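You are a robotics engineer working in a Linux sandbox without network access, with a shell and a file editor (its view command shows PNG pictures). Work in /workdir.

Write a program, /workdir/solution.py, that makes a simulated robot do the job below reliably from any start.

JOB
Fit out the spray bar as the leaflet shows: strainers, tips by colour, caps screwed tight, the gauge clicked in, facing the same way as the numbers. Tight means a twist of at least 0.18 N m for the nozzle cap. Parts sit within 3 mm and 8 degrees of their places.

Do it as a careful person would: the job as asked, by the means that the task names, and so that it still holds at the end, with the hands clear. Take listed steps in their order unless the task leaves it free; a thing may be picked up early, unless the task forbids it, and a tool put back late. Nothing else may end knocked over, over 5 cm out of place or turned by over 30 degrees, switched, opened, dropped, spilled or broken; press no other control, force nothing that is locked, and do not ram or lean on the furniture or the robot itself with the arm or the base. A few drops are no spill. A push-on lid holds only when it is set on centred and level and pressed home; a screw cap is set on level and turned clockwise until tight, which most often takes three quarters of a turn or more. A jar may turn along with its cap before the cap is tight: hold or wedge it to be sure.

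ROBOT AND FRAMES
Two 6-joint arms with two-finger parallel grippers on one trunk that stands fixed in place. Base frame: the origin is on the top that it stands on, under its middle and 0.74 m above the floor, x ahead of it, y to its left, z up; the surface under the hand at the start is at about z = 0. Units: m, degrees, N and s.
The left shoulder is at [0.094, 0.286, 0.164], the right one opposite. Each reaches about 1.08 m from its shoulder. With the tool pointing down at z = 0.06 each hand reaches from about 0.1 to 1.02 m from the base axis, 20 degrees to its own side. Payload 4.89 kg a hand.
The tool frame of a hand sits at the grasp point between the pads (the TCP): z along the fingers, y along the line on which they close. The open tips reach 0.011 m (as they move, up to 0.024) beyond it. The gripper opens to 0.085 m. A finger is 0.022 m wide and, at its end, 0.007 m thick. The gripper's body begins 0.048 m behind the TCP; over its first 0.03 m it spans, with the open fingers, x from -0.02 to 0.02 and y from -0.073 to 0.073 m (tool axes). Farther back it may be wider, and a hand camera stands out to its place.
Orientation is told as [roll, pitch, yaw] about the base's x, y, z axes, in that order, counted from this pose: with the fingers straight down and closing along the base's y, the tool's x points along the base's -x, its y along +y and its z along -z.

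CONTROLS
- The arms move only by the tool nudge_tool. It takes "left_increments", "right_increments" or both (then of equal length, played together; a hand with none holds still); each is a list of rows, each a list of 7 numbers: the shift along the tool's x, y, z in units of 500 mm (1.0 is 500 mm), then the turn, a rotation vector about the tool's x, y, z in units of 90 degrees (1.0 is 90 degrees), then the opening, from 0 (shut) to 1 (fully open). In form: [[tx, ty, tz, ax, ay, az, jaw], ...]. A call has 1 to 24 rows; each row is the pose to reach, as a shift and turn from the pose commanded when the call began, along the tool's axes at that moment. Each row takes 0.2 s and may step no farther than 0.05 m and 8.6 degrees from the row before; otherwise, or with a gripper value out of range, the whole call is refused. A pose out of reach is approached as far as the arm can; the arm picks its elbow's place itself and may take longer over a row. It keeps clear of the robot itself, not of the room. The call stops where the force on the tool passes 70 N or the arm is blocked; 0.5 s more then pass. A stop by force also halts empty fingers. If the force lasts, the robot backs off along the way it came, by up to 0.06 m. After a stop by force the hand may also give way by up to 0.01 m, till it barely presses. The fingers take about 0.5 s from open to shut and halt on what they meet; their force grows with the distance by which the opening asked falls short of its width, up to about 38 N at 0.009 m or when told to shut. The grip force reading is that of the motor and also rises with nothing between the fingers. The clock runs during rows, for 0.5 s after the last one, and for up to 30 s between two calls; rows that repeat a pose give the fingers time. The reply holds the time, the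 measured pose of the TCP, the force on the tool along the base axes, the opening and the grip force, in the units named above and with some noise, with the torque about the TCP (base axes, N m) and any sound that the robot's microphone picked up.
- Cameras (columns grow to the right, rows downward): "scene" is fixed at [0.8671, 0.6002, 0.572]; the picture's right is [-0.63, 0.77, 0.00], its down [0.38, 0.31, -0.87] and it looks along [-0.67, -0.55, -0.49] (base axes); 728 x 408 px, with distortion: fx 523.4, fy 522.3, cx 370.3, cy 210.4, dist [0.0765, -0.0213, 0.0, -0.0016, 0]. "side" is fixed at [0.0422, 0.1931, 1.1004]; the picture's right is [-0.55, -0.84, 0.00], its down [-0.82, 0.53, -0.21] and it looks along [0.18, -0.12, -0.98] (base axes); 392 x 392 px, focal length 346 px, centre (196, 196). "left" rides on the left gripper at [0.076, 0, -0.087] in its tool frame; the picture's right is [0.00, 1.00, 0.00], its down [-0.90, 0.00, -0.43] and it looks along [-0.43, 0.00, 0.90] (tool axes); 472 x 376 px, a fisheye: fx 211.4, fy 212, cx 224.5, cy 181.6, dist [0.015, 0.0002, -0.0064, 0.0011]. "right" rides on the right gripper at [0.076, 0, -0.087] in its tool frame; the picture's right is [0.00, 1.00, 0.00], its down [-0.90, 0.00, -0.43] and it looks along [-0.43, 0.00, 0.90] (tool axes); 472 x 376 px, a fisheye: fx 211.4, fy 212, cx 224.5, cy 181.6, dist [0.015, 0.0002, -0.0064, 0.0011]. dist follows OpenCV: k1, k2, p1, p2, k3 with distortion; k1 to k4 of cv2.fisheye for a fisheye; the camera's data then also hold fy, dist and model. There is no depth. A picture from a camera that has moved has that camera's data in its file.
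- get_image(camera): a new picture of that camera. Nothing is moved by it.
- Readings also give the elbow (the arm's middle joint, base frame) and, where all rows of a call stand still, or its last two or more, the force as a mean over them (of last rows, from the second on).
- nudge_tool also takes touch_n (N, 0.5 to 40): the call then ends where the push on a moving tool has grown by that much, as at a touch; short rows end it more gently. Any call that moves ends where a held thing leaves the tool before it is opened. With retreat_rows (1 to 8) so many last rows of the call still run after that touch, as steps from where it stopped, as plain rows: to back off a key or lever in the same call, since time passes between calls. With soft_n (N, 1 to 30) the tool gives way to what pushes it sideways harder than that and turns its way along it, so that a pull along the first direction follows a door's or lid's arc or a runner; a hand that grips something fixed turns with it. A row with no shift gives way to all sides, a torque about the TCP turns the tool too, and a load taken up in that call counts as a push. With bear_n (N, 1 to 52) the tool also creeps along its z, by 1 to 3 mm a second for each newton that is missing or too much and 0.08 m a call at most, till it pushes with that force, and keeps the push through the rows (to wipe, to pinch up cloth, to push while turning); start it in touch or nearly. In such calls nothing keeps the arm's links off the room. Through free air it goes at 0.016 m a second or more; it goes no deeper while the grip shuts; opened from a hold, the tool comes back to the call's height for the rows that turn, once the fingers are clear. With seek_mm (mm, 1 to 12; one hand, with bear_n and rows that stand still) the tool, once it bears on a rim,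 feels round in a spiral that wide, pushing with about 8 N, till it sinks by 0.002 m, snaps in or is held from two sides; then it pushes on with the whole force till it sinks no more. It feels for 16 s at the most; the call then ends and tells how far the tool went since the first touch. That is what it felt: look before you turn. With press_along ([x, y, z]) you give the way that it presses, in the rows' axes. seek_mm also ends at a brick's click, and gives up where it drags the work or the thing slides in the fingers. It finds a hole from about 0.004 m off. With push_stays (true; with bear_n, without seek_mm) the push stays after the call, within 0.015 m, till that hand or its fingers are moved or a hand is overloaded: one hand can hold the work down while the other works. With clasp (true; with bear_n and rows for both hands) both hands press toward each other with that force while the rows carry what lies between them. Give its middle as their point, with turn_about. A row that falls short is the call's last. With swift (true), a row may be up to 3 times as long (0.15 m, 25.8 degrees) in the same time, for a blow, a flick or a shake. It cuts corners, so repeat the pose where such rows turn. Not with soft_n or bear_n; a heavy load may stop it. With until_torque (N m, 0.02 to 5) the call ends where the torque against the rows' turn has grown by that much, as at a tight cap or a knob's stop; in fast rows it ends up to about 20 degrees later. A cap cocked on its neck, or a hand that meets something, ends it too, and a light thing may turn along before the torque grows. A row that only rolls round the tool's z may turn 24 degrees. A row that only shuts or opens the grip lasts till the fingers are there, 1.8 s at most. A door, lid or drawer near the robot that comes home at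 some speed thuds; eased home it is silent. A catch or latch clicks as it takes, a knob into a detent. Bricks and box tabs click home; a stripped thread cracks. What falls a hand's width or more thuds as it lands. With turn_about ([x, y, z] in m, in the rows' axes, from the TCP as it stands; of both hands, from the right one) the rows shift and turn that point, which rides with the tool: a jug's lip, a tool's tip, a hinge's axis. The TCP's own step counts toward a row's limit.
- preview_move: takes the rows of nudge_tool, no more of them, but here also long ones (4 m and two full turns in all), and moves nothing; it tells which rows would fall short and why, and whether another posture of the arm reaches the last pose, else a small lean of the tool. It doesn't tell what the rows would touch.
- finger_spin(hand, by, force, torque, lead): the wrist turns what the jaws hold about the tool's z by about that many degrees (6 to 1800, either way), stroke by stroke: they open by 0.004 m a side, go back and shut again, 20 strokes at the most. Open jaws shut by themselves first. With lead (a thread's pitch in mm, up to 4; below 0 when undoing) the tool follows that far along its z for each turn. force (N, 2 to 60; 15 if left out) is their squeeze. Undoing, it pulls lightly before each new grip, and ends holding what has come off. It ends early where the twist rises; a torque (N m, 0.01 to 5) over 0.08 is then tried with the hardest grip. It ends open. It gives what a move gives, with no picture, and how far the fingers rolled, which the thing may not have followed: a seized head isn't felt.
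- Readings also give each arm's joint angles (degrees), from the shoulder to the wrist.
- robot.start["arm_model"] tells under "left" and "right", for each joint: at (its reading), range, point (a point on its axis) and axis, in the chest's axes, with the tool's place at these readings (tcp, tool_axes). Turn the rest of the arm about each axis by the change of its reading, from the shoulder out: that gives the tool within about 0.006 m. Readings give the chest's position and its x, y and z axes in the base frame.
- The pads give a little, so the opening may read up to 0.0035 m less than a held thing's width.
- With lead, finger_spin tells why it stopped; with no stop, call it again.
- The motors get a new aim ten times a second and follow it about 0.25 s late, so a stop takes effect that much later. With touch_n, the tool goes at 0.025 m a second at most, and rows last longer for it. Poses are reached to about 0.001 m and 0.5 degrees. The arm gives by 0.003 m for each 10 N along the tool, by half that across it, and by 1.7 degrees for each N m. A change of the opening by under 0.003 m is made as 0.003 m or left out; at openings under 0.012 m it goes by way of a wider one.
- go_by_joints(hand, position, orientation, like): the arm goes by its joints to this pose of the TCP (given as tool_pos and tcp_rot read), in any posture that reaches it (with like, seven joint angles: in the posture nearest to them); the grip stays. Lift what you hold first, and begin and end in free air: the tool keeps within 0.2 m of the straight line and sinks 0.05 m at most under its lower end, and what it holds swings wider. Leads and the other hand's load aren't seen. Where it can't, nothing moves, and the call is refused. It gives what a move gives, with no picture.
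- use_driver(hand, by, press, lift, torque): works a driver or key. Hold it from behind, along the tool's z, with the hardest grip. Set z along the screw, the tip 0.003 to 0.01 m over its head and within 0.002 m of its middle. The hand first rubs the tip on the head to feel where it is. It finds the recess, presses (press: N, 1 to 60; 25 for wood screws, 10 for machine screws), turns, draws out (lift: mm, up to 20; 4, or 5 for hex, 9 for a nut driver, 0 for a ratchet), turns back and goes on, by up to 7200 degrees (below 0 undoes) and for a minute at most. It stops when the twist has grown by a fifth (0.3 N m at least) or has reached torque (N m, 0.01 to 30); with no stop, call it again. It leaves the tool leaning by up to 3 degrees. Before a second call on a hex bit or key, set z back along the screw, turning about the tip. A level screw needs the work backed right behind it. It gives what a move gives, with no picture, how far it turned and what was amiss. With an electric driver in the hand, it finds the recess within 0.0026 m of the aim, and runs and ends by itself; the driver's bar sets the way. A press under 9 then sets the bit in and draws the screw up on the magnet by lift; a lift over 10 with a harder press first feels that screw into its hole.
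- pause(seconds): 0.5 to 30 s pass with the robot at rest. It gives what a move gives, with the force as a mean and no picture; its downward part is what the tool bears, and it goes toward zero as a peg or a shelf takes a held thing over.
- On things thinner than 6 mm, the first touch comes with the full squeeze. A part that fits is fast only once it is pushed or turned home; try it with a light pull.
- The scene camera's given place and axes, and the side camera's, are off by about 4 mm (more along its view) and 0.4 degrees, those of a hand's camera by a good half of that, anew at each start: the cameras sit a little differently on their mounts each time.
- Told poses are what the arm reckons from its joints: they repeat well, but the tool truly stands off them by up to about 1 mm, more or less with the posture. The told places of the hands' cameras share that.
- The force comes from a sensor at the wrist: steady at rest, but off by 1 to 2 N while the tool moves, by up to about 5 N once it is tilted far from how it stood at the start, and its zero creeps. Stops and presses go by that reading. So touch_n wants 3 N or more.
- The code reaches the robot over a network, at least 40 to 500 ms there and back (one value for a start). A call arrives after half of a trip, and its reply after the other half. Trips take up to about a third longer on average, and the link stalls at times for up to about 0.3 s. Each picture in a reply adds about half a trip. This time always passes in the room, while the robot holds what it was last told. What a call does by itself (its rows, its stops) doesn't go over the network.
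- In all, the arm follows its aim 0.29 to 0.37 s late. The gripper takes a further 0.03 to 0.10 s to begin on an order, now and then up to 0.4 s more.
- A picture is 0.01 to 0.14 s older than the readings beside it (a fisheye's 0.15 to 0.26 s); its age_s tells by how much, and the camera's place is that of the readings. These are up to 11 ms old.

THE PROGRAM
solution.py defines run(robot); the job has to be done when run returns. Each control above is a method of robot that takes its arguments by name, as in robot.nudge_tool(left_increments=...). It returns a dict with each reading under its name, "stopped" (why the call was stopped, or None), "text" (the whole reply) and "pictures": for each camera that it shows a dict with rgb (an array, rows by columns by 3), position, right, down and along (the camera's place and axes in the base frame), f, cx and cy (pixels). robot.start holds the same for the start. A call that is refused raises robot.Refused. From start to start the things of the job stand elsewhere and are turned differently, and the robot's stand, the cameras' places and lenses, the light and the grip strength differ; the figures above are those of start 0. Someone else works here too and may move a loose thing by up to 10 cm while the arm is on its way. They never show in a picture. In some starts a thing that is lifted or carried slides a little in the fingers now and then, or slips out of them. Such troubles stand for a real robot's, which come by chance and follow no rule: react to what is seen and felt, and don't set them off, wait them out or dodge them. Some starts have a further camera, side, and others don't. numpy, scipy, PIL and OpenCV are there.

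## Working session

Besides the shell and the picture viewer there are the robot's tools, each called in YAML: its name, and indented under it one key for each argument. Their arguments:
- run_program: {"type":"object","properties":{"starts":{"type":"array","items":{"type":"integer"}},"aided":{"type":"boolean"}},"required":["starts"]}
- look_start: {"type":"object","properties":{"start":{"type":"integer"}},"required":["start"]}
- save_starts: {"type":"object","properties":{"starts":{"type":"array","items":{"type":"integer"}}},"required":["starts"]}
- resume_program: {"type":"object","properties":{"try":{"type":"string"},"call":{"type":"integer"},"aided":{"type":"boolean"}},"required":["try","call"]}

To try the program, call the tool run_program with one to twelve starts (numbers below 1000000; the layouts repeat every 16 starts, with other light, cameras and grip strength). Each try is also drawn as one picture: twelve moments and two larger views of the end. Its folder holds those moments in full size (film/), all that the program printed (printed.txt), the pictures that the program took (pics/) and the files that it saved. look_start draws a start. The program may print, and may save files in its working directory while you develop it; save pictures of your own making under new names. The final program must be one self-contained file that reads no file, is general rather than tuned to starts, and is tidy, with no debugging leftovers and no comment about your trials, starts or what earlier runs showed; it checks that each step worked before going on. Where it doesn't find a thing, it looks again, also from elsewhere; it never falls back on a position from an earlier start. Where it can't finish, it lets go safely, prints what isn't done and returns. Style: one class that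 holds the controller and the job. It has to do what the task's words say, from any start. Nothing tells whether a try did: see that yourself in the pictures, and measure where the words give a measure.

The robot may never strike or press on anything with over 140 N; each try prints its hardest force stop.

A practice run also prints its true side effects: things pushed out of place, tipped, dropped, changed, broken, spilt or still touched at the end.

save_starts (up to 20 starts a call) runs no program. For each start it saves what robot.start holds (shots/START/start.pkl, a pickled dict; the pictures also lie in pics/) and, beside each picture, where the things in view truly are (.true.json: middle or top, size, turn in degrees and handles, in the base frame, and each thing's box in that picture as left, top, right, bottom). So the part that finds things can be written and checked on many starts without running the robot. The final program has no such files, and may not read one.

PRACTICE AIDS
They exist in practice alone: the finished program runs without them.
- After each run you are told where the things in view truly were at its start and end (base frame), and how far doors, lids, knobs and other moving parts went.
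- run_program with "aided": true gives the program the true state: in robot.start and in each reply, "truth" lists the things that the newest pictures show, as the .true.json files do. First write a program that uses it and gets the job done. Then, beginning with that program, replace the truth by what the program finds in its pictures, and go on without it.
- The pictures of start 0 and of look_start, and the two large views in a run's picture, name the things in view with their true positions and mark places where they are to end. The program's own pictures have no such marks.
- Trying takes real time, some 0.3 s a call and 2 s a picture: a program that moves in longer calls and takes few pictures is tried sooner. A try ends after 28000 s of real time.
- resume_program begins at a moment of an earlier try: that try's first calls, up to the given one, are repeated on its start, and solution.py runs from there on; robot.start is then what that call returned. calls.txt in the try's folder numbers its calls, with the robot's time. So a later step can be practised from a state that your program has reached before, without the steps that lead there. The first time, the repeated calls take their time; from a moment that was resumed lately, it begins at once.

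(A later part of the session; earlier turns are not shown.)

```bash
cd /workdir && cat src/d_cam* src/e_find*
```

```text
# ---------------------------------------------------------------- pictures

def project(shot, points):
    """Pixels (column, row) of points in a fisheye picture."""
    local = (points - shot.eye) @ shot.axes
    radius = norm(local[..., :2]) + 1e-12
    theta = np.arctan2(radius, local[..., 2])
    bent = theta * np.polyval(shot.lens.bend, np.minimum(theta, 1.3) ** 2)
    return local[..., :2] * (bent / radius)[..., None] * shot.lens.focal + shot.lens.centre


def make_lens(picture):
    """A fisheye's figures, with the line of sight of each pixel in the camera's axes."""
    rows, columns = picture["rgb"].shape[:2]
    lens = Record(focal=np.array([picture["f"], picture["fy"]]), centre=np.array([picture["cx"], picture["cy"]]),
                  bend=[*picture["dist"][::-1], 1.0])
    flat = (np.moveaxis(np.mgrid[:rows, :columns][::-1], 0, -1) - lens.centre) / lens.focal
    bent = theta = norm(flat) + 1e-12
    for _ in range(5):
        theta = bent / np.polyval(lens.bend, np.minimum(theta, 1.3) ** 2)
    lens.sight = np.dstack([flat * (np.sin(theta) / bent)[..., None], np.cos(theta)])
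    lens.outside = bent > 1.09
    return lens


def solid_distance(shot, planes):
    """For each pixel, the distance to a convex body; infinite where its line of sight misses."""
    rate = shot.sight @ planes[:, :3].T.astype(np.float32)
    cut = -(planes[:, :3] @ shot.eye + planes[:, 3]).astype(np.float32) / np.where(rate == 0, 1e-9, rate)
    enter, leave = np.where(rate < 0, cut, 0).max(-1), np.where(rate >= 0, cut, np.inf).min(-1)
    return np.where(enter < leave, enter, np.inf)


def sphere_distance(shot, spheres):
    """For each pixel, about the distance to the nearest of these spheres; infinite where it sees none."""
    canvas = np.full(shot.sight.shape[:2], np.inf, np.float32)
    offsets = spheres[:, :3] - shot.eye
    for k in np.argsort(-norm(offsets)):
        far, radius = norm(offsets[k]), spheres[k, 3]
        if radius < 0.95 * far and angle(offsets[k], shot.axes[:, 2]) < 65 + np.degrees(np.arcsin(radius / far)):
            rim = CIRCLE * np.tan(np.arcsin(radius / far)) + UP
            corners = project(shot, shot.eye + rim @ frame(offsets[k]).T)
            cv2.fillPoly(canvas, [corners.round().astype(np.int32)], float(far))
    return canvas


def silhouette(shot, part, margin):
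    """The pixels that a part covers, with a margin round it."""
    canvas = np.zeros(shot.sight.shape[:2], np.uint8)
    for _, piece in part.kind.pieces:
        cv2.fillConvexPoly(canvas, cv2.convexHull(project(shot, placed(piece, part)).round().astype(np.int32)), 1)
    return distance_transform_edt(canvas == 0) <= margin / norm(part.place - shot.eye) * shot.lens.focal[0]


def ramp(value, none, full):
    return np.clip((value - none) / (full - none), 0, 1)


def sharpen(value, none, full):
    """0 where the value is under none and 1 where it is over full, with each edge half way up its step."""
    disc = cv2.getStructuringElement(cv2.MORPH_ELLIPSE, (5, 5))
    high, low = cv2.dilate(value, disc), cv2.erode(value, disc)
    foot = np.minimum(low, none)
    edged = ramp(high, none, full) * ramp((value - foot) / (np.maximum(high, full) - foot), 0.15, 0.85)
    return np.maximum(edged, ramp(low, none, full))


def split_layers(rgb, table_colour):
    """How surely (0 to 1) each pixel shows each paint or the bare table, and the log of its brightness."""
    r, g, b = np.moveaxis(cv2.GaussianBlur(rgb.astype(np.float32), (0, 0), 0.5) / table_colour, 2, 0)

    def lead(strong, weak):
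        return (strong - weak) / (strong + weak + 0.08)

    light, cool = (r + g + b) / 3, lead(b, r)
    warm, grey = np.maximum(lead(np.minimum(r, g), b), 0), ramp(np.abs(cool - 0.06), 0.26, 0.16)
    yellow = sharpen(warm, 0.07, 0.15)
    return {"blue": sharpen(np.maximum(np.minimum(cool, 2.5 * lead(b, g)), 0.08), 0.2, 0.32),
            "red": sharpen(np.maximum(lead(r, g) - warm, 0), 0.07, 0.16),
            "green": sharpen(np.maximum(np.minimum(lead(g, r), 2.5 * lead(g, b) + 0.1), 0), 0.055, 0.12),
            "yellow": yellow, "brass": yellow,
            "dark": sharpen(0.6 - light + 2.6 * np.clip(cool, 0, 0.11), 0.15, 0.28) * grey,
            "steel": sharpen(np.maximum(cool, 0.08 * ramp(rgb[..., 2] * 1.0, 220, 250)), 0.03, 0.06) * grey,
            "bare": ramp(np.abs(cool), 0.06, 0.02), "log": np.log(light + 0.06)}


def sample(shot, layer, points):
    """Values of a layer at points in space; NaN outside the picture."""
    pixels = project(shot, points)
    return map_coordinates(layer, [pixels[..., 1], pixels[..., 0]], order=1, cval=np.nan)


def visible(shot, layer, hidden):
    """One of the picture's layers, with NaN where it is hidden."""
    return np.where(hidden, np.nan, shot.layers[layer])


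def contrast(shot, layer, high, low, gain):
    """Mean evidence, from -1 to 1, that the layer is higher at the points high than at the points low."""
    step = gain * np.nan_to_num(sample(shot, layer, high) - sample(shot, layer, low))
    return np.mean(step / (1 + np.abs(step)), -1)


def climb(score, start, steps):
    """The parameters near start with the highest score, and that score; steps are their scales."""
    steps = np.asarray(steps, float)
    simplex = np.vstack([np.zeros(len(steps)), np.eye(len(steps))])
    best = minimize(lambda u: -score(start + u * steps), simplex[0], method="Nelder-Mead",
                    options={"initial_simplex": simplex, "xatol": 0.02, "fatol": 1e-5})
    return start + best.x * steps, -best.fun


def coverage(patch, piece, swell):
    """How much (0 to 1) of each pixel of a patch a convex piece covers, when it is fattened by swell pixels."""
    corners = project(patch.shot, piece)
    a, b = unit(corners[-len(CIRCLE):].mean(0) - corners[:len(CIRCLE)].mean(0) + 1e-9)
    normals = CIRCLE[:, :2] @ [[a, b], [-b, a]]
    return 0.5 - 0.5 * np.tanh((patch.pixels @ normals.T - (corners @ normals.T).max(0)).max(1) - swell)


def gather(shots, kind, place, loose, margin=0.006, most=2000):
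    """The pixels round a part in each picture, with what they show of its paints.

    A part that is held or mounted isn't hidden by the bar, and only its first paint can be trusted.
    """
    patches, paints = [], kind.paints[:None if loose else 1]
    for shot in shots:
        far = norm(place - shot.eye)
        shown = ~shot.hand & (shot.sight @ unit(place - shot.eye).astype(np.float32) > np.cos((kind.reach + margin) / far))
        for paint in paints:
            limit = np.inf if paint in ("dark", "steel") else far  # these look like the fixtures and the robot
            clear = shown & (shot.depth >= limit) if loose else shown
            rows, columns = np.argwhere(clear)[::1 + clear.sum() // most].T
            if len(rows):
                patches.append(Record(shot=shot, paint=paint, pixels=np.stack([columns, rows], 1).astype(float),
                                      values=shot.layers[paint][rows, columns], missing=0.0, stray=0.0))
    return patches


def render(patches, part, swell=0.0):
    """What the patches would show of a part, and what they do show.

    Plain pieces may show the paint or not. Of the gauge's case only the top surely looks like steel.
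    Each patch tells how much paint may be missing on the part, and how much may stray beside it.
    """
    pieces, model = [(paint, placed(piece, part)) for paint, piece in part.kind.pieces], []
    for patch in patches:
        must = may = 0.0
        for paint, piece in sorted(pieces, key=lambda item: -norm(item[1].mean(0) - patch.shot.eye)):
            cover = coverage(patch, piece, swell)
            if paint in (patch.paint, None):
                may = np.maximum(may, cover)
            if paint == patch.paint == "steel":
                cover = coverage(patch, piece[piece[:, 2] > piece[:, 2].max() - 0.008], swell)
            must = np.maximum(must, cover) if paint == patch.paint else np.minimum(must, 1 - cover)
        model.append(np.clip(patch.values, must - patch.missing, may + patch.stray))
    return np.concatenate(model), np.concatenate([patch.values for patch in patches])


def agreement(patches, part):
    """How well (0 to 1) a part in this pose accounts for the paint in the patches."""
    model, seen = render(patches, part) if patches else np.zeros((2, 1))
    return 2 * model @ seen / (model @ model + seen @ seen + 8)


def fit_pose(patches, guess, shifts, turns=(), pivot=np.zeros(3), swell=0.2):
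    """The pose near guess that explains the patches best, with its match (0 to 1) and its misfit.

    shifts and turns are the ways in which the part may differ from the guess, each as long as its
    standard deviation; the turns are about the pivot, a point of the part. swell is the number of
    pixels by which blur may have fattened the outline.
    """
    if sum(len(patch.pixels) for patch in patches) < 30:
        return Record(kind=guess.kind, place=guess.place, axes=guess.axes, match=0.0, misfit=np.inf)
    shifts, turns = np.reshape(shifts, (-1, 3)), np.reshape(turns, (-1, 3))

    def pose(u):
        axes = turn_by(u[1 + len(shifts):] @ turns) @ guess.axes
        place = guess.place + u[1:1 + len(shifts)] @ shifts + (guess.axes - axes) @ pivot
        return Record(kind=guess.kind, place=place, axes=axes)

    def errors(u):
        return np.concatenate([np.subtract(*render(patches, pose(u), swell * u[0])), u])

    best = least_squares(errors, np.zeros(1 + len(shifts) + len(turns)), method="lm", xtol=1e-3, ftol=1e-3, max_nfev=150)
    part = pose(best.x)
    part.match, part.misfit = agreement(patches, part), 2 * best.cost
    return part


def rest_guesses(kind, tilt, spot, sight):
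    """Poses at rest whose painted pieces have their middle on this line of sight."""
    for heading in range(0, 360 if tilt % 180 else 1 if kind.round else 180, 60 if kind.round else 30):
        axes = rest_axes(kind, tilt, heading)
        rise = stand_height(kind, axes) + kind.tray / 2 + axes[2] @ kind.middle - spot[2]
        yield Record(kind=kind, place=spot + sight * rise / sight[2] - axes @ kind.middle, axes=axes)


def free_turns(kind, axes, tilt=3.0):
    """The turns of a part at rest: freely about the vertical, where that shows, and a little aslant."""
    return [X * tilt, Y * tilt] + ([] if kind.round and abs(axes[2, 2]) > 0.98 else [UP * 30])


# ---------------------------------------------------------------- finding things

def level_grid(low, high, cell, height):
    xs, ys = np.arange(low[0], high[0], cell), np.arange(low[1], high[1], cell)
    return np.stack(np.meshgrid(xs, ys, [height], indexing="ij"), -1)[:, :, 0]


def read_grid(grid, values, points):
    """Values of a map at the cells under these points."""
    cells = (points[..., :2] - grid[0, 0, :2]) / (grid[1, 0, 0] - grid[0, 0, 0])
    return map_coordinates(values, [cells[..., 0], cells[..., 1]], order=1, mode="nearest")


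def top_views(shots, layer, grid, loose=True):
    """A layer of each picture as it falls on a level grid; NaN where that isn't seen."""
    return np.array([sample(shot, visible(shot, layer, shot.hand | (loose & np.isfinite(shot.depth))), grid)
                     for shot in shots])


def find_spots(shots, paint, radius, height, count, low=TABLE_LOW, high=TABLE_HIGH):
    """The points at this height that look most like the middle of a lone patch of a paint."""
    cell = 0.003
    grid = level_grid(low, high, cell, height)
    total, weight = 0.0, 0.0
    for view in top_views(shots, paint, grid):
        known = np.isfinite(view).astype(float)
        (core, cover), (wide, _) = [
            (blurred[..., 0] / (blurred[..., 1] + 1e-6), blurred[..., 1])
            for blurred in (cv2.GaussianBlur(np.dstack([np.nan_to_num(view), known]), (0, 0), scale * radius / cell)
                            for scale in (0.5, 1.4))]
        total, weight = total + cover * (core - 1.2 * wide), weight + cover
    score = total / (weight + 0.5)
    peaks = (score == maximum_filter(score, 7)) & (score > 0.03)
    return grid[peaks][np.argsort(-score[peaks])[:count]]


def hover(part, tilt):
    """How far a part is above the table or, if it stands upright, above its tray."""
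    foot = part.place[2] - stand_height(part.kind, part.axes)
    return min(foot, foot - (0 if tilt else part.kind.tray), key=abs)


def locate(shots, kind, spot, tilts):
    """The pose of a part that rests near a spot with one of these tilts."""
    sight = np.mean([unit(shot.eye - spot) / norm(shot.eye - spot) ** 2 for shot in shots], 0)
    patches = gather(shots, kind, spot, True, margin=0.024 if kind is GAUGE else 0.008, most=900)
    fits = []
    for tilt in tilts:
        for guess in sorted(rest_guesses(kind, tilt, spot, sight), key=lambda guess: -agreement(patches, guess))[:6]:
            part = fit_pose(patches, guess, np.eye(3) * 0.01, free_turns(kind, guess.axes, 1.0))
            foot = hover(part, tilt)
            oddness = min(foot / 0.0015, 0) ** 2 + np.clip(foot / 0.004, 0, 3.5) ** 2 + (kind.round and tilt > 0)
            part.tilt, part.cost = tilt, (part.misfit + 20) * (1 + 0.04 * oddness)
            fits.append(part)
    best = min(fits, key=lambda fit: fit.cost)
    patches = gather(shots, kind, best.place, True, margin=0.004)
    part = fit_pose(patches, best, np.eye(3) * 0.003, free_turns(kind, best.axes, 2.0))
    if abs(angle(part.axes[:, 2], UP) - best.tilt) < 5:
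        heading = part.axes[:, 2 if best.tilt % 180 else 0]
        axes = rest_axes(kind, best.tilt, np.degrees(np.arctan2(heading[1], heading[0])))
        guess = Record(kind=kind, place=part.place, axes=axes)
        if (foot := hover(guess, best.tilt)) < 0.0045:
            guess.place = part.place - sight * foot / sight[2]
            part = fit_pose(patches, guess, np.diag([0.003, 0.003, 0.0002]), free_turns(kind, axes, 0.0)[2:])
    part.match = agreement(gather(shots, kind, part.place, True, margin=0.003 if kind is GAUGE else 0.012), part)
    return part


def brightness(shots, part, rings):
    """Log brightness at points of a part's face whose normal is its z, in the pictures that see that face."""
    facing = [shot for shot in shots if angle(shot.eye - part.place, part.axes[:, 2]) < 72]
    values = [sample(shot, visible(shot, "log", shot.hand), placed(rings, part)) for shot in facing]
    return [value for value in values if np.isfinite(value).all()]


def face_dial(shots, gauge):
    """Turn the gauge's pose so that its x leaves the dial, which is told from the back by its dark hub."""
    rings = np.array([CIRCLE * radius + UP * 11 for radius in (0.7, 1.5, 2.5, 3.5, 6, 8)]) * MM
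    evidence = 0.0
    for side in (1, -1):
        face = Record(place=placed(UP * 0.015, gauge), axes=frame(gauge.axes[:, 0] * side))
        for values in brightness(shots, face, rings):
            evidence += side * (min(np.median(values[4:]) - values[:4].min(), 0.36) - 0.18)
    if evidence < 0:
        gauge.axes = gauge.axes @ turn(UP, 180)
    gauge.sure = evidence != 0


def find_clutter(shots, part, margin):
    """What lies round a part: the distances on a grid to the low things, and to the taller blue ones."""
    shots = [Record(**{**vars(shot), "hand": shot.hand | silhouette(shot, part, margin)}) for shot in shots]
    maps = []
    on_cap_tray = part.kind is CAP and part.place[2] > 0.014
    for height in (0.009 if on_cap_tray else 0.013, 0.022):
        grid = level_grid(part.place - 0.11, part.place + 0.11, 0.002, height)
        if maps:
            taken = top_views(shots, "blue", grid)
        else:
            taken = 1 - top_views(shots, "bare", grid) * (1 - top_views(shots, "dark", grid))
        taken = binary_opening(np.fmin.reduce(taken) > 0.5, np.ones((3, 3)))
        taken[0, 0] = True
        maps.append((grid, distance_transform_edt(~taken) * 0.002 - 0.001))
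    return maps


def clutter_gaps(clutter, spheres):
    return np.min([np.hypot(np.maximum(read_grid(grid, distances, spheres), 0), np.maximum(spheres[..., 2] - grid[0, 0, 2], 0))
                   for grid, distances in clutter], 0) - spheres[..., 3]


def find_held(shots, hold):
    """Where a held part truly sits in the tool frame. What shows in one picture alone is background."""
    shot = shots[0]
    layers = {paint: np.min([other.layers[paint] for other in shots], 0) for paint in hold.kind.paints}
    view = Record(lens=shot.lens, eye=(shot.eye - shot.tool.place) @ shot.tool.axes, axes=CAMERA_AXES,
                  sight=shot.sight @ shot.tool.axes, hand=shot.fingers, layers=layers)
    patches = gather([view], hold.kind, hold.place, False, margin=0.008)
    for patch in patches:  # glare washes colours out, and the room behind a cap may be as dark as the cap
        patch.missing, patch.stray = (0.0, 1.0) if hold.kind is CAP else (1.0, 0.0)
    lengthwise = hold.axes[:, 2]
    ways = np.array([lengthwise * 0.004, np.cross(Y, lengthwise) * 0.0015, Y * 0.0003])
    turns = np.array([Y * 6, hold.axes[:, 0] * 4] if hold.kind is GAUGE else [Y * 3])
    firm, slid = [fit_pose(patches, hold, ways * share, turns * share, UP * hold.height, swell=1.0) for share in (0.15, 1)]
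    return Record(**{**vars(hold), **vars(slid if slid.misfit < 0.7 * firm.misfit - 8 else firm)})


def find_upright(shots, kind, place, rise):
    """A part that stands upright on the bar near this place; rise is how unsure its height is."""
    guess = Record(kind=kind, place=place, axes=np.eye(3))
    for margin in (0.009, 0.004):
        patches = gather(shots, kind, guess.place, False, margin)
        guess.place = np.append(guess.place[:2], place[2])
        guess = fit_pose(patches, guess, np.diag([0.004, 0.004, rise]))
    return guess


def find_leaflet(shots):
    """The leaflet, by the patch of table that it covers."""
    grid = level_grid(TABLE_LOW, TABLE_HIGH, 0.004, 0.0)
    bare = np.nan_to_num(np.fmax.reduce(top_views(shots, "bare", grid)), nan=0.5)
    edge = [((0, y, 0), X) for y in np.linspace(-0.2, 0.2, 21)]
    edge += [((x, -0.21 * side, 0), Y * side) for x in np.linspace(0.012, 0.08, 6) for side in (1, -1)]
    points, inward = np.array(edge).swapaxes(0, 1)

    def score(poses):
        poses = np.reshape(poses, (-1, 3))
        axes, places = turn(UP, poses[:, 2]).swapaxes(1, 2), (poses * [1, 1, 0])[:, None]
        return sum(sign * read_grid(grid, bare, places + (points + inward * depth) @ axes).mean(1)
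                   for sign, depth in ((1, -0.006), (-0.5, 0.006), (-0.5, 0.06)))

    poses = np.array(list(product(np.arange(0.3, 0.66, 0.008), np.arange(-0.36, 0.36, 0.02), range(-45, 46, 3))))
    (x, y, yaw), match = climb(lambda pose: score(pose)[0], poses[score(poses).argmax()], (0.004, 0.01, 2))
    return Record(place=np.array([x, y, 0]), axes=turn(UP, yaw), match=match)


def find_bar(shots):
    """The bar, by its brass socket and the steel top with four necks that runs from it."""
    top, beside = [np.array([(x * side, y, 0.057) for y in np.linspace(0.02, 0.29, 28) for side in (1, -1)])
                   for x in (0.013, 0.024)]
    rims, holes = [np.vstack([CIRCLE * radius + (0, y, NECK_TOP) for y in NECK_PLACES]) for radius in (0.0091, 0.005)]
    bars = []
    for spot in find_spots(shots, "brass", 0.011, NECK_TOP - 0.006, 4):
        guess = Record(kind=SOCKET, place=spot * [1, 1, 0] + UP * NECK_TOP, axes=np.eye(3))
        socket = fit_pose(gather(shots, SOCKET, guess.place, True), guess, np.diag([0.005, 0.005, 0.001]))
        place, yaws = socket.place * [1, 1, 0], np.arange(0, 360, 0.25)
        turns = turn(UP, yaws).swapaxes(1, 2)
        steel, necks = [np.mean([contrast(shot, visible(shot, layer, shot.hand), place + high @ turns, place + low @ turns, 3)
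                                 for shot in shots], 0) for layer, high, low in (("steel", top, beside), ("log", rims, holes))]
        best = (steel + 2 * necks).argmax()
        bars.append(Record(place=place, axes=turns[best].T, match=steel[best] * socket.match))
    return max(bars, key=lambda bar: bar.match, default=Record(match=0.0))


def find_rim(shots, guess):
    """The middle of an empty neck's bright rim near guess, and how clearly it shows."""
    logs = [(shot, visible(shot, "log", shot.hand)) for shot in shots]

    def score(places):
        places = places[..., None, :]
        return np.mean([contrast(shot, log, places + CIRCLE * 0.0091, places + CIRCLE * beside, 4)
                        for shot, log in logs for beside in (0.0068, 0.0068, 0.0111)], 0)

    places = guess + level_grid((-0.007, -0.007), (0.0071, 0.0071), 0.0007, 0.0).reshape(-1, 3)
    return climb(lambda place: score(place) - 0.01 * ((place[2] - guess[2]) / MM) ** 2,
                 places[score(places).argmax()], [0.0005] * 3)


def camera_offset(shots):
    """How far the camera stands off its assumed place, in the tool frame, going by the outline of the open pads."""
    tip, half = fingertip(shots[0].opening) - 0.0011, shots[0].opening / 2
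    runs = [((0.0105, half + 0.0015, tip), (0.0105, half + 0.0055, tip), (0.7, 0, 0.7), 8),
            ((0.0085, half, tip), (-0.0095, half, tip), (0.3, -0.9, 0.3), 8),
            ((-0.0115, half, tip - 0.004), (-0.0115, half, tip - 0.03), (-0.2, -1, -0.2), 8),
            ((0.0105, half + 0.007, tip - 0.002), (0.0105, half + 0.007, tip - 0.007), (0.2, 1, 0.2), 6)]
    edge = np.vstack([np.linspace(a, b, count) * [1, side, 1] for a, b, _, count in runs for side in (1, -1)])
    out = np.vstack([[unit(way) * [1, side, 1]] * count for _, _, way, count in runs for side in (1, -1)])
    lights = [(shot, np.exp(shot.layers["log"])) for shot in shots]

    def score(shifts, reach):
        outside, inside = [edge - shifts[..., None, :] + out * way for way in (reach, -reach)]
        return np.mean([contrast(shot, light, placed(outside, shot.tool), placed(inside, shot.tool), 1.5)
                        for shot, light in lights], 0)

    shifts = np.mgrid[-6:7, -6:7, -9:10].reshape(3, -1).T * 0.0015
    return climb(lambda shift: score(shift, 0.001), shifts[score(shifts, 0.0015).argmax()], [0.0005] * 3)[0]
```

```bash
cd /workdir && sed -n 1,340p src/f_job.py
```

```text
# ---------------------------------------------------------------- the controller and the job

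class SprayBarFitter:
    """Drives the robot and keeps track of the table. A step that fails raises RuntimeError and is tried anew."""

    def __init__(self, robot):
        self.robot, self.readings = robot, robot.start
        chest = np.array(robot.start["chest position"])
        self.arms = {hand: read_arm(robot.start["arm_model"][hand], chest) for hand in HANDS}
        self.jaws = dict.fromkeys(HANDS, FULL_OPENING)
        self.held = dict.fromkeys(HANDS)
        self.engaged = dict.fromkeys(HANDS, False)  # whether the fingers may stand round something
        self.eyes = dict.fromkeys(HANDS, CAMERA_EYE)
        self.lenses = {}
        self.floor = LEAFLET[:, 2].max() + 0.015  # how low the hands may travel
        self.fixtures, self.seats, self.loose, self.overview = [], [], [], []
        self.phantoms = []                        # parts that were listed, but not there on a closer look
        self.course, self.shunned = DOWN, []      # the tool's axes as last asked for, and those that led to setbacks
        self.regrips = 0                          # how often the present part has been set down on purpose
        self.holds = {kind.name: list_holds(kind) for kind in KINDS}
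        self.steps = [Record(kind=kind, neck=neck, name=f"{kind.name} {neck + 1}", attempts=0)
                      for kinds in ([STRAINER] * 4, [TIPS[colour] for colour in TIP_COLOURS], [CAP] * 4)
                      for neck, kind in enumerate(kinds)] + [Record(kind=GAUGE, neck=4, name="gauge", attempts=0)]

    # ------------------------------------------------------------ moving

    def tool(self, hand):
        turned = Rotation.from_euler("xyz", self.readings[hand + "_tcp_rot"], degrees=True).as_matrix()
        return Record(place=np.array(self.readings[hand + "_tool_pos"]), axes=turned @ DOWN)

    def joints(self, hand):
        return np.delete(self.readings[hand + "_joint angles"], 2)[None]

    def opening(self, hand):
        return self.readings[hand + "_opening"]

    def call(self, hand, control, /, **arguments):
        """Use a control that moves a hand; tells why it stopped early, if it did."""
        self.readings = getattr(self.robot, control)(**arguments)
        hold = self.held[hand]
        if hold and self.opening(hand) < hold.width - 0.0045:
            self.held[hand] = None
            raise RuntimeError(f"the {hold.kind.name} slipped out of the fingers")
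        return self.readings["stopped"]

    def nudge(self, hand, shifts, turns, **options):
        """One call, with its rows as shifts and rotation vectors along the tool's axes."""
        jaws = np.full((len(shifts), 1), self.jaws[hand] / FULL_OPENING)
        rows = np.hstack([np.divide(shifts, 0.5), np.divide(turns, 90), jaws])
        return self.call(hand, "nudge_tool", **{hand + "_increments": rows.tolist()}, **options)

    def follow(self, hand, places, axes, touch=None):
        """Take the tool through these poses; tells whether it was stopped by a touch of that force."""
        while len(places):
            tool = self.tool(hand)
            turns = rotation_vector(tool.axes.T @ axes[:24])
            count = np.cumprod(norm(turns) < 120).sum()
            if self.nudge(hand, (places[:count] - tool.place) @ tool.axes, turns[:count], **({"touch_n": touch} if touch else {})):
                if touch and "blocked" not in self.readings["stopped"]:
                    return True
                raise RuntimeError(self.readings["stopped"])
            places, axes = places[count:], axes[count:]
        return False

    def slide(self, hand, place, axes=None, step=0.02, touch=None):
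        """Go straight to a nearby pose, and come to rest there."""
        tool = self.tool(hand)
        turned = np.zeros(3) if axes is None else rotation_vector(axes @ tool.axes.T)
        count = int(max(norm(place - tool.place) / step, norm(turned) / 5)) + 1
        shares = np.minimum(np.arange(1, count + (1 if touch else 3)) / count, 1)[:, None]
        return self.follow(hand, tool.place + shares * (place - tool.place), turn_by(shares * turned) @ tool.axes, touch)

    def grip(self, hand, opening):
        self.jaws[hand] = min(opening, FULL_OPENING)
        self.nudge(hand, STILL, STILL)

    def waypoints(self, hand, ends):
        """Postures that a way may lead by: over and round its two ends, and round its middle."""
        arm, near = self.arms[hand], []
        for place, axes in zip(*forward(arm, ends)[:2]):
            ways = unit(UP + np.array([-axes[:, 2], UP, X, -X, Y, -Y]))
            places = place + np.vstack([0.04 * ways[:2], 0.1 * ways, 0.2 * ways])
            near.append(inverse(arm, places, [axes] * len(places)))
        middle = ends.mean(0)
        folded = np.hstack([middle[:1], self.parked(hand)[0, 1:5], middle[5:]])
        aside = [centre + size * np.eye(6) for centre in (middle, folded) for size in (-30, -10, 10, 30)]
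        return np.vstack([*near, folded, *aside])

    def route(self, hand, ends):
        """The corners of the shortest way between two postures that keeps all margins; near the ends it
        may be as tight as they are."""
        tightness = np.minimum(self.room(hand, ends), 0)

        def clear(joints):
            least = tightness * ramp(norm((joints[:, None] - ends) * JOINT_WEIGHTS), 25, 10)
            return self.room(hand, joints) > least.min(1) - 0.002

        @cache
        def passable(a, b):
            path = pace(self.arms[hand], stops[[a, b]])
            if not clear(np.linspace(path[:-1], path[1:], 3).reshape(-1, 6)).all():
                lengths[a, b] = lengths[b, a] = np.inf
            return np.isfinite(lengths[a, b])

        stops = self.waypoints(hand, ends)
        stops = np.vstack([ends, stops[clear(stops)]])
        lengths = norm((stops - stops[:, None]) * JOINT_WEIGHTS) + 2
        while (onward := dijkstra(lengths, indices=1, return_predecessors=True)[1])[0] >= 0:
            way = [0]
            while way[-1] != 1:
                way.append(onward[way[-1]])
            if all(passable(*leg) for leg in sorted(map(sorted, zip(way, way[1:])))):
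                return stops[way]
        raise RuntimeError(f"the {hand} hand finds no clear way")

    def travel(self, hand, place, axes):
        """Go to a pose by a way that is clear of the robot and of the things on the table."""
        arm, tool = self.arms[hand], self.tool(hand)
        ends, self.course = inverse(arm, [tool.place, place], [tool.axes, axes]), axes
        if np.isnan(ends).any() or joint_room(arm, ends[1]) < -4.5:
            raise RuntimeError("a pose is out of reach")
        path = pace(arm, self.route(hand, ends))
        self.follow(hand, *forward(arm, np.vstack([path[1:], path[-1:], path[-1:]]))[:2])
        tool = self.tool(hand)
        if norm(tool.place - place) > 0.008 or norm(rotation_vector(tool.axes.T @ axes)) > 3:
            raise RuntimeError(f"the {hand} hand fell short of its aim")

    def parked(self, hand):
        return inverse(self.arms[hand], (0.42, np.sign(self.arms[hand].base[1]) * 0.5, 0.35), DOWN)

    def park(self, hand):
        if np.abs(self.joints(hand) - self.parked(hand)).max() > 2:
            places, axes, _ = forward(self.arms[hand], self.parked(hand))
            self.travel(hand, places[0], axes[0])

    # ------------------------------------------------------------ what is in the way

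    def obstacles(self, but=None):
        """Spheres that cover the loose parts, the necks and what is mounted on them."""
        loose = [carried(part.kind.spheres, part.place, part.axes) for part in self.loose if part is not but]
        return np.vstack([POST[:1], *loose, *[seat.spheres for seat in self.seats if seat is not but]])

    def thing_gaps(self, spheres, but=None):
        fixed = [depth_outside(fixture, spheres[..., :3]) - spheres[..., 3] for fixture in self.fixtures]
        return np.min([gaps(spheres, self.obstacles(but)), *fixed], 0)

    def shape(self, hand):
        """Spheres that cover a hand with what it holds, or with its fingers as they will be set, in the tool frame."""
        hold, spheres = self.held[hand], hand_spheres(self.opening(hand))
        if hold:
            return np.vstack([spheres, carried(hold.kind.spheres, hold.place, hold.axes)])
        if abs(self.jaws[hand] - self.opening(hand)) > 0.002:
            return np.unique(np.vstack([spheres, hand_spheres(self.jaws[hand])]), axis=0)
        return spheres

    def arm_body(self, hand, joints):
        return np.concatenate(arm_spheres(self.arms[hand], joints, hand_spheres(self.opening(hand))), 1)[0]

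    def robot_room(self, hand, joints, shape, other_body):
        """What is left of the margins that the robot keeps to itself, and the spheres that move."""
        tool, forearm, column = arm_spheres(self.arms[hand], joints, shape)
        moving = np.concatenate([tool, forearm], 1)
        room = np.min([gaps(tool, column).min(1) - 0.025, gaps(moving, POST).min(1) - 0.025,
                       gaps(moving, other_body).min(1) - 0.03, joint_room(self.arms[hand], joints) * MM], 0)
        return room, moving

    def table_room(self, spheres):
        """What is left of the margins to the table and to the things on it."""
        return np.minimum(self.thing_gaps(spheres) - 0.012, spheres[..., 2] - spheres[..., 3] - self.floor).min(-1)

    def room(self, hand, joints):
        """What is left of all the margins for travelling, in each of these postures."""
        other_body = self.arm_body(OTHER[hand], self.joints(OTHER[hand]))
        room, moving = self.robot_room(hand, joints, self.shape(hand), other_body)
        return np.nan_to_num(np.minimum(room, self.table_room(moving)), nan=-1)

    # ------------------------------------------------------------ planning

    def hand_costs(self, pose, places, axes, shapes, but, clutter):
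        """How awkward the hand stands in these poses round a part; infinite where it would hit something."""
        spheres = carried(shapes, places, axes)
        table, things = (spheres[..., 2] - spheres[..., 3]).min(1), self.thing_gaps(spheres, but).min(1)
        sights = beads(pose.place, places + axes @ (CAMERA_EYE - UP * APPROACH), 9, 0.015)[:, 2:]
        costs = (angle(axes[..., 2], -UP) / 40) ** 2 + 2 * axes[:, 2, 1] ** 2 + ramp(table, 0.004, 0.001)
        costs += 4 * ramp(things, 0.01, 0) ** 2 + 6 * ramp(things, 0.003, 0) ** 2
        costs += 2 * ramp(self.thing_gaps(sights, but).min(1), 0, -0.015)
        if clutter:
            costs += 12 * ramp(clutter_gaps(clutter, spheres).min(1), 0.005, -0.003) ** 2
        for shunned in self.shunned:
            costs += 2 * ramp(np.einsum("nij,ij->n", axes, shunned), 2, 3)
        return np.where((table > 0.001) & (things > 0), costs, np.inf)

    def arm_costs(self, hand, places, axes, shapes):
        """How awkward the arm stands in, over and behind these poses; infinite where it can't."""
        idle, rooms, limits = self.arm_body(OTHER[hand], self.parked(OTHER[hand])), [], []
        for way in (0 * UP, UP, -axes[..., 2]):
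            joints = inverse(self.arms[hand], places + way * APPROACH, axes)
            room, moving = self.robot_room(hand, joints, shapes, idle)
            rooms += [room, self.table_room(moving[:, shapes.shape[1]:])]
            limits.append(joint_room(self.arms[hand], joints))
        room = np.min(rooms, 0)
        return np.where(room > 0, 3 * ramp(room, 0.02, 0) ** 2 + ramp(np.min(limits, 0), 25, 0), np.inf)

    def rate(self, hand, pose, holds, but=None, clutter=(), like=None):
        """For each hold, the cheapest pose of the tool that has the part in this pose; like is a turn to keep near."""
        spins = pose.axes @ turn(UP, np.arange(0, 360, 15 if pose.kind.round else 360))
        axes = spins @ np.array([hold.axes.T for hold in holds])[:, None]
        places = pose.place - np.einsum("hsij,hj->hsi", axes, [hold.place for hold in holds])
        reached = joint_room(self.arms[hand], inverse(self.arms[hand], places, axes)).reshape(len(holds), -1) > 0
        owners, spun = np.nonzero(reached & (angle(axes[..., 2], -UP) < STEEPEST) & (np.abs(axes[..., 2, 1]) < 0.75))
        places, axes = places[owners, spun], axes[owners, spun]
        shapes = np.array([working_shape(hold.width) for hold in holds])[owners]
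        costs = self.hand_costs(pose, places, axes, shapes, but, clutter)
        if like is not None:
            costs += 1.5 * ramp(np.einsum("nij,ij->n", axes, like), 3, 2.5)
        least, best, waiting = np.full(len(holds), np.inf), {}, np.argsort(costs)
        while len(waiting := waiting[costs[waiting] < least[owners[waiting]]]):
            batch, waiting = waiting[:100], waiting[100:]
            for k, cost in zip(batch, costs[batch] + self.arm_costs(hand, places[batch], axes[batch], shapes[batch])):
                if cost < least[owners[k]]:
                    least[owners[k]] = cost
                    best[owners[k]] = Record(place=places[k], axes=axes[k], cost=cost, hold=holds[owners[k]])
        return list(best.values())

    def seated(self, kind, seat):
        """The pose that a part is to have on its seat."""
        return Record(kind=kind, place=seat.place + UP * kind.seat, axes=seat.axes, seat=seat)

    def free_spots(self):
        """Points of the table with much room round them, where both picking and setting down are easy."""
        grid = level_grid((0.1, -0.42), (0.5, 0.42), 0.005, 0.013)
        free = np.fmax.reduce(top_views(self.overview, "bare", grid) * (1 - top_views(self.overview, "dark", grid))) > 0.5
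        free &= gaps(np.dstack([grid, np.zeros(free.shape)]), self.obstacles()) > 0
        room = distance_transform_edt(np.pad(free, 1))[1:-1, 1:-1] * 0.005
        room *= np.min([norm(grid[..., :2] - arm.base[:2]) for arm in self.arms.values()], 0) > 0.26
        spots = []
        while room.max() > 0.03 and len(spots) < 4:
            spots.append(grid.reshape(-1, 3)[room.argmax()])
            room *= norm(grid - spots[-1]) > 0.1
        return [spot * [1, 1, 0] for spot in spots]

    def stages(self, kind, hold=None):
        """Poses in which a part may be set down, each with a cost; the dearest have it just as it is held."""
        stances = [(rest_axes(kind, tilt, 0), 0, cost) for tilt, cost in kind.stages.items()]
        if hold:
            stances.append((DOWN @ hold.axes, fingertip(0) - hold.place[2] + 0.003, 12))
        for (stance, least, cost), (rank, spot) in product(stances, enumerate(self.free_spots())):
            for heading in (90, 270, 180, 0)[:1 if kind.round and stance[2, 2] == 1 else 4]:
                yield Record(kind=kind, place=spot + UP * max(stand_height(kind, stance), least),
                             axes=turn(UP, heading) @ stance, seat=None, tries=0, cost=5 + cost + 0.3 * rank)

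    def plan(self, part, seat, clutter, last=None):
        """How to take a part and where to put it: on its seat or, where that is much easier, down for a new grip."""
        @cache
        def picks(hand, mounting):
            holds = [hold for hold in self.holds[part.kind.name] if hold.mounts or not mounting]
            return self.rate(hand, part, holds, part, clutter, last.pick.axes if last and last.hand == hand else None)

        hands, best = sorted(HANDS, key=lambda name: norm(self.arms[name].base - part.place)), Record(cost=np.inf)
        for goal, hand in product([self.seated(part.kind, seat), *self.stages(part.kind)], hands):
            base = (0 if goal.seat else goal.cost + 4 * self.regrips) + (2 if last and last.hand != hand else 0)
            if base + 3 > best.cost:
                continue
            hopeful = {id(pick.hold): pick for pick in picks(hand, bool(goal.seat))
                       if base + pick.cost + pick.hold.cost + 0.5 < best.cost}
            holds = [pick.hold for pick in hopeful.values()]
            for put in self.rate(hand, goal, holds, goal.seat or part) if holds else ():
                pick = hopeful[id(put.hold)]
                cost = base + pick.cost + put.cost + put.hold.cost
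                if cost < best.cost:
                    best = Record(hand=hand, pick=pick, put=put, goal=goal, cost=cost)
        if np.isinf(best.cost):
            raise RuntimeError(f"no grip reaches the {part.kind.name}")
        return best

    # ------------------------------------------------------------ seeing

    def photograph(self, hand):
        """A picture of a hand's camera, with how the robot stood."""
        picture = self.robot.get_image(camera=hand)["pictures"][hand]
        if hand not in self.lenses:
            self.lenses[hand] = make_lens(picture)
        arm = arm_spheres(self.arms[hand], self.joints(hand), hand_spheres(self.opening(hand)))[1:]
        body = np.vstack([POST + [0, 0, 0, 0.02], arm[0][0], arm[1][0], self.arm_body(OTHER[hand], self.joints(OTHER[hand]))])
        return Record(side=hand, rgb=picture["rgb"], tool=self.tool(hand), opening=self.opening(hand), body=body, hold=self.held[hand])

    def develop(self, photo):
        """Add a picture's lines of sight, its colour layers, and what is known to hide things in it."""
        lens, tool = self.lenses[photo.side], photo.tool
        shot = Record(**vars(photo), lens=lens, eye=placed(self.eyes[photo.side], tool), axes=tool.axes @ CAMERA_AXES)
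        shot.sight = (lens.sight @ shot.axes.T).astype(np.float32)
        fingers = [solid_distance(shot, solid(placed(piece, tool))) for piece in gripper_pieces(photo.opening)]
        shot.hand = shot.fingers = lens.outside | np.isfinite(fingers).any(0)
        if photo.hold:
            load = Record(kind=photo.hold.kind, place=placed(photo.hold.place, tool), axes=tool.axes @ photo.hold.axes)
            shot.hand = shot.fingers | silhouette(shot, load, 0.003)
        spheres = np.vstack([photo.body, *[seat.spheres + [0, 0, 0, 0.003] for seat in self.seats]])
        shot.depth = np.min([sphere_distance(shot, spheres), *[solid_distance(shot, fixture) for fixture in self.fixtures]], 0)
        ground = shot.eye[:2] - shot.sight[..., :2] * (shot.eye[2] / np.minimum(shot.sight[..., 2:], -MM))
        table = ((ground > TABLE_LOW) & (ground < TABLE_HIGH)).all(-1) & ~shot.hand & np.isinf(shot.depth)
        shot.layers = split_layers(photo.rgb, np.median(photo.rgb[table if table.any() else ~shot.hand], 0).astype(np.float32))
        return shot

    def inspect(self, hand, pose, target, spread=52):
        """Two pictures of a target, about spread degrees apart, with the tool turned as in this pose and near it."""
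        offsets = np.array(list(product((-15, 15), range(-120, 121, 20), (-50, -80), (10, 35, 70)))) * MM
        places = placed(offsets[:, :3], pose) + offsets[:, 3:] * UP
        eyes = places + pose.axes @ self.eyes[hand]
        hidden = self.thing_gaps(beads(target, eyes, 9, 0.005)[:, 2:]).min(1) < 0
        fingers = carried(self.shape(hand), places, pose.axes)
        covered = ramp(gaps(beads(target, eyes, 16, 0.0)[:, :10], fingers).min(1), 0.012, 0)
        costs = norm(eyes - target) / 0.04 + (offsets[:, 1] / 0.06) ** 2 + (offsets[:, 0] > 0)
        costs += 3 * hidden + 4 * covered + 4 * ramp(angle(eyes - target, UP), 48, 75)
        costs[self.room(hand, inverse(self.arms[hand], places, [pose.axes] * len(places))) < 0] = np.inf
        pairs = costs + costs[:, None] + np.maximum(spread - angle(eyes - target, eyes[:, None] - target), 0) / 2
        if np.isinf(pairs.min()):
            raise RuntimeError(f"the {hand} hand has no room to look")
        shots = []
        for place in sorted(places[list(np.unravel_index(pairs.argmin(), pairs.shape))], key=lambda p: norm(p - self.tool(hand).place)):
            self.travel(hand, place, pose.axes)
            shots.append(self.develop(self.photograph(hand)))
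        return shots

    def sweep(self, viewpoints):
        """Pictures of the whole table."""
        photos = []
        for hand in HANDS[::-1]:
            self.park(OTHER[hand])
            self.jaws[hand] = FULL_OPENING
            for x, y, pitch in viewpoints:
                self.travel(hand, np.array([x, y * np.sign(self.arms[hand].base[1]), 0.34]), turn(Y, pitch) @ DOWN)
                photos.append(self.photograph(hand))
        return photos

    def find_fixtures(self):
        """Calibrate the cameras on the pads, and find the leaflet and the bar."""
        for hand in HANDS:
            place = self.tool(hand).place
```

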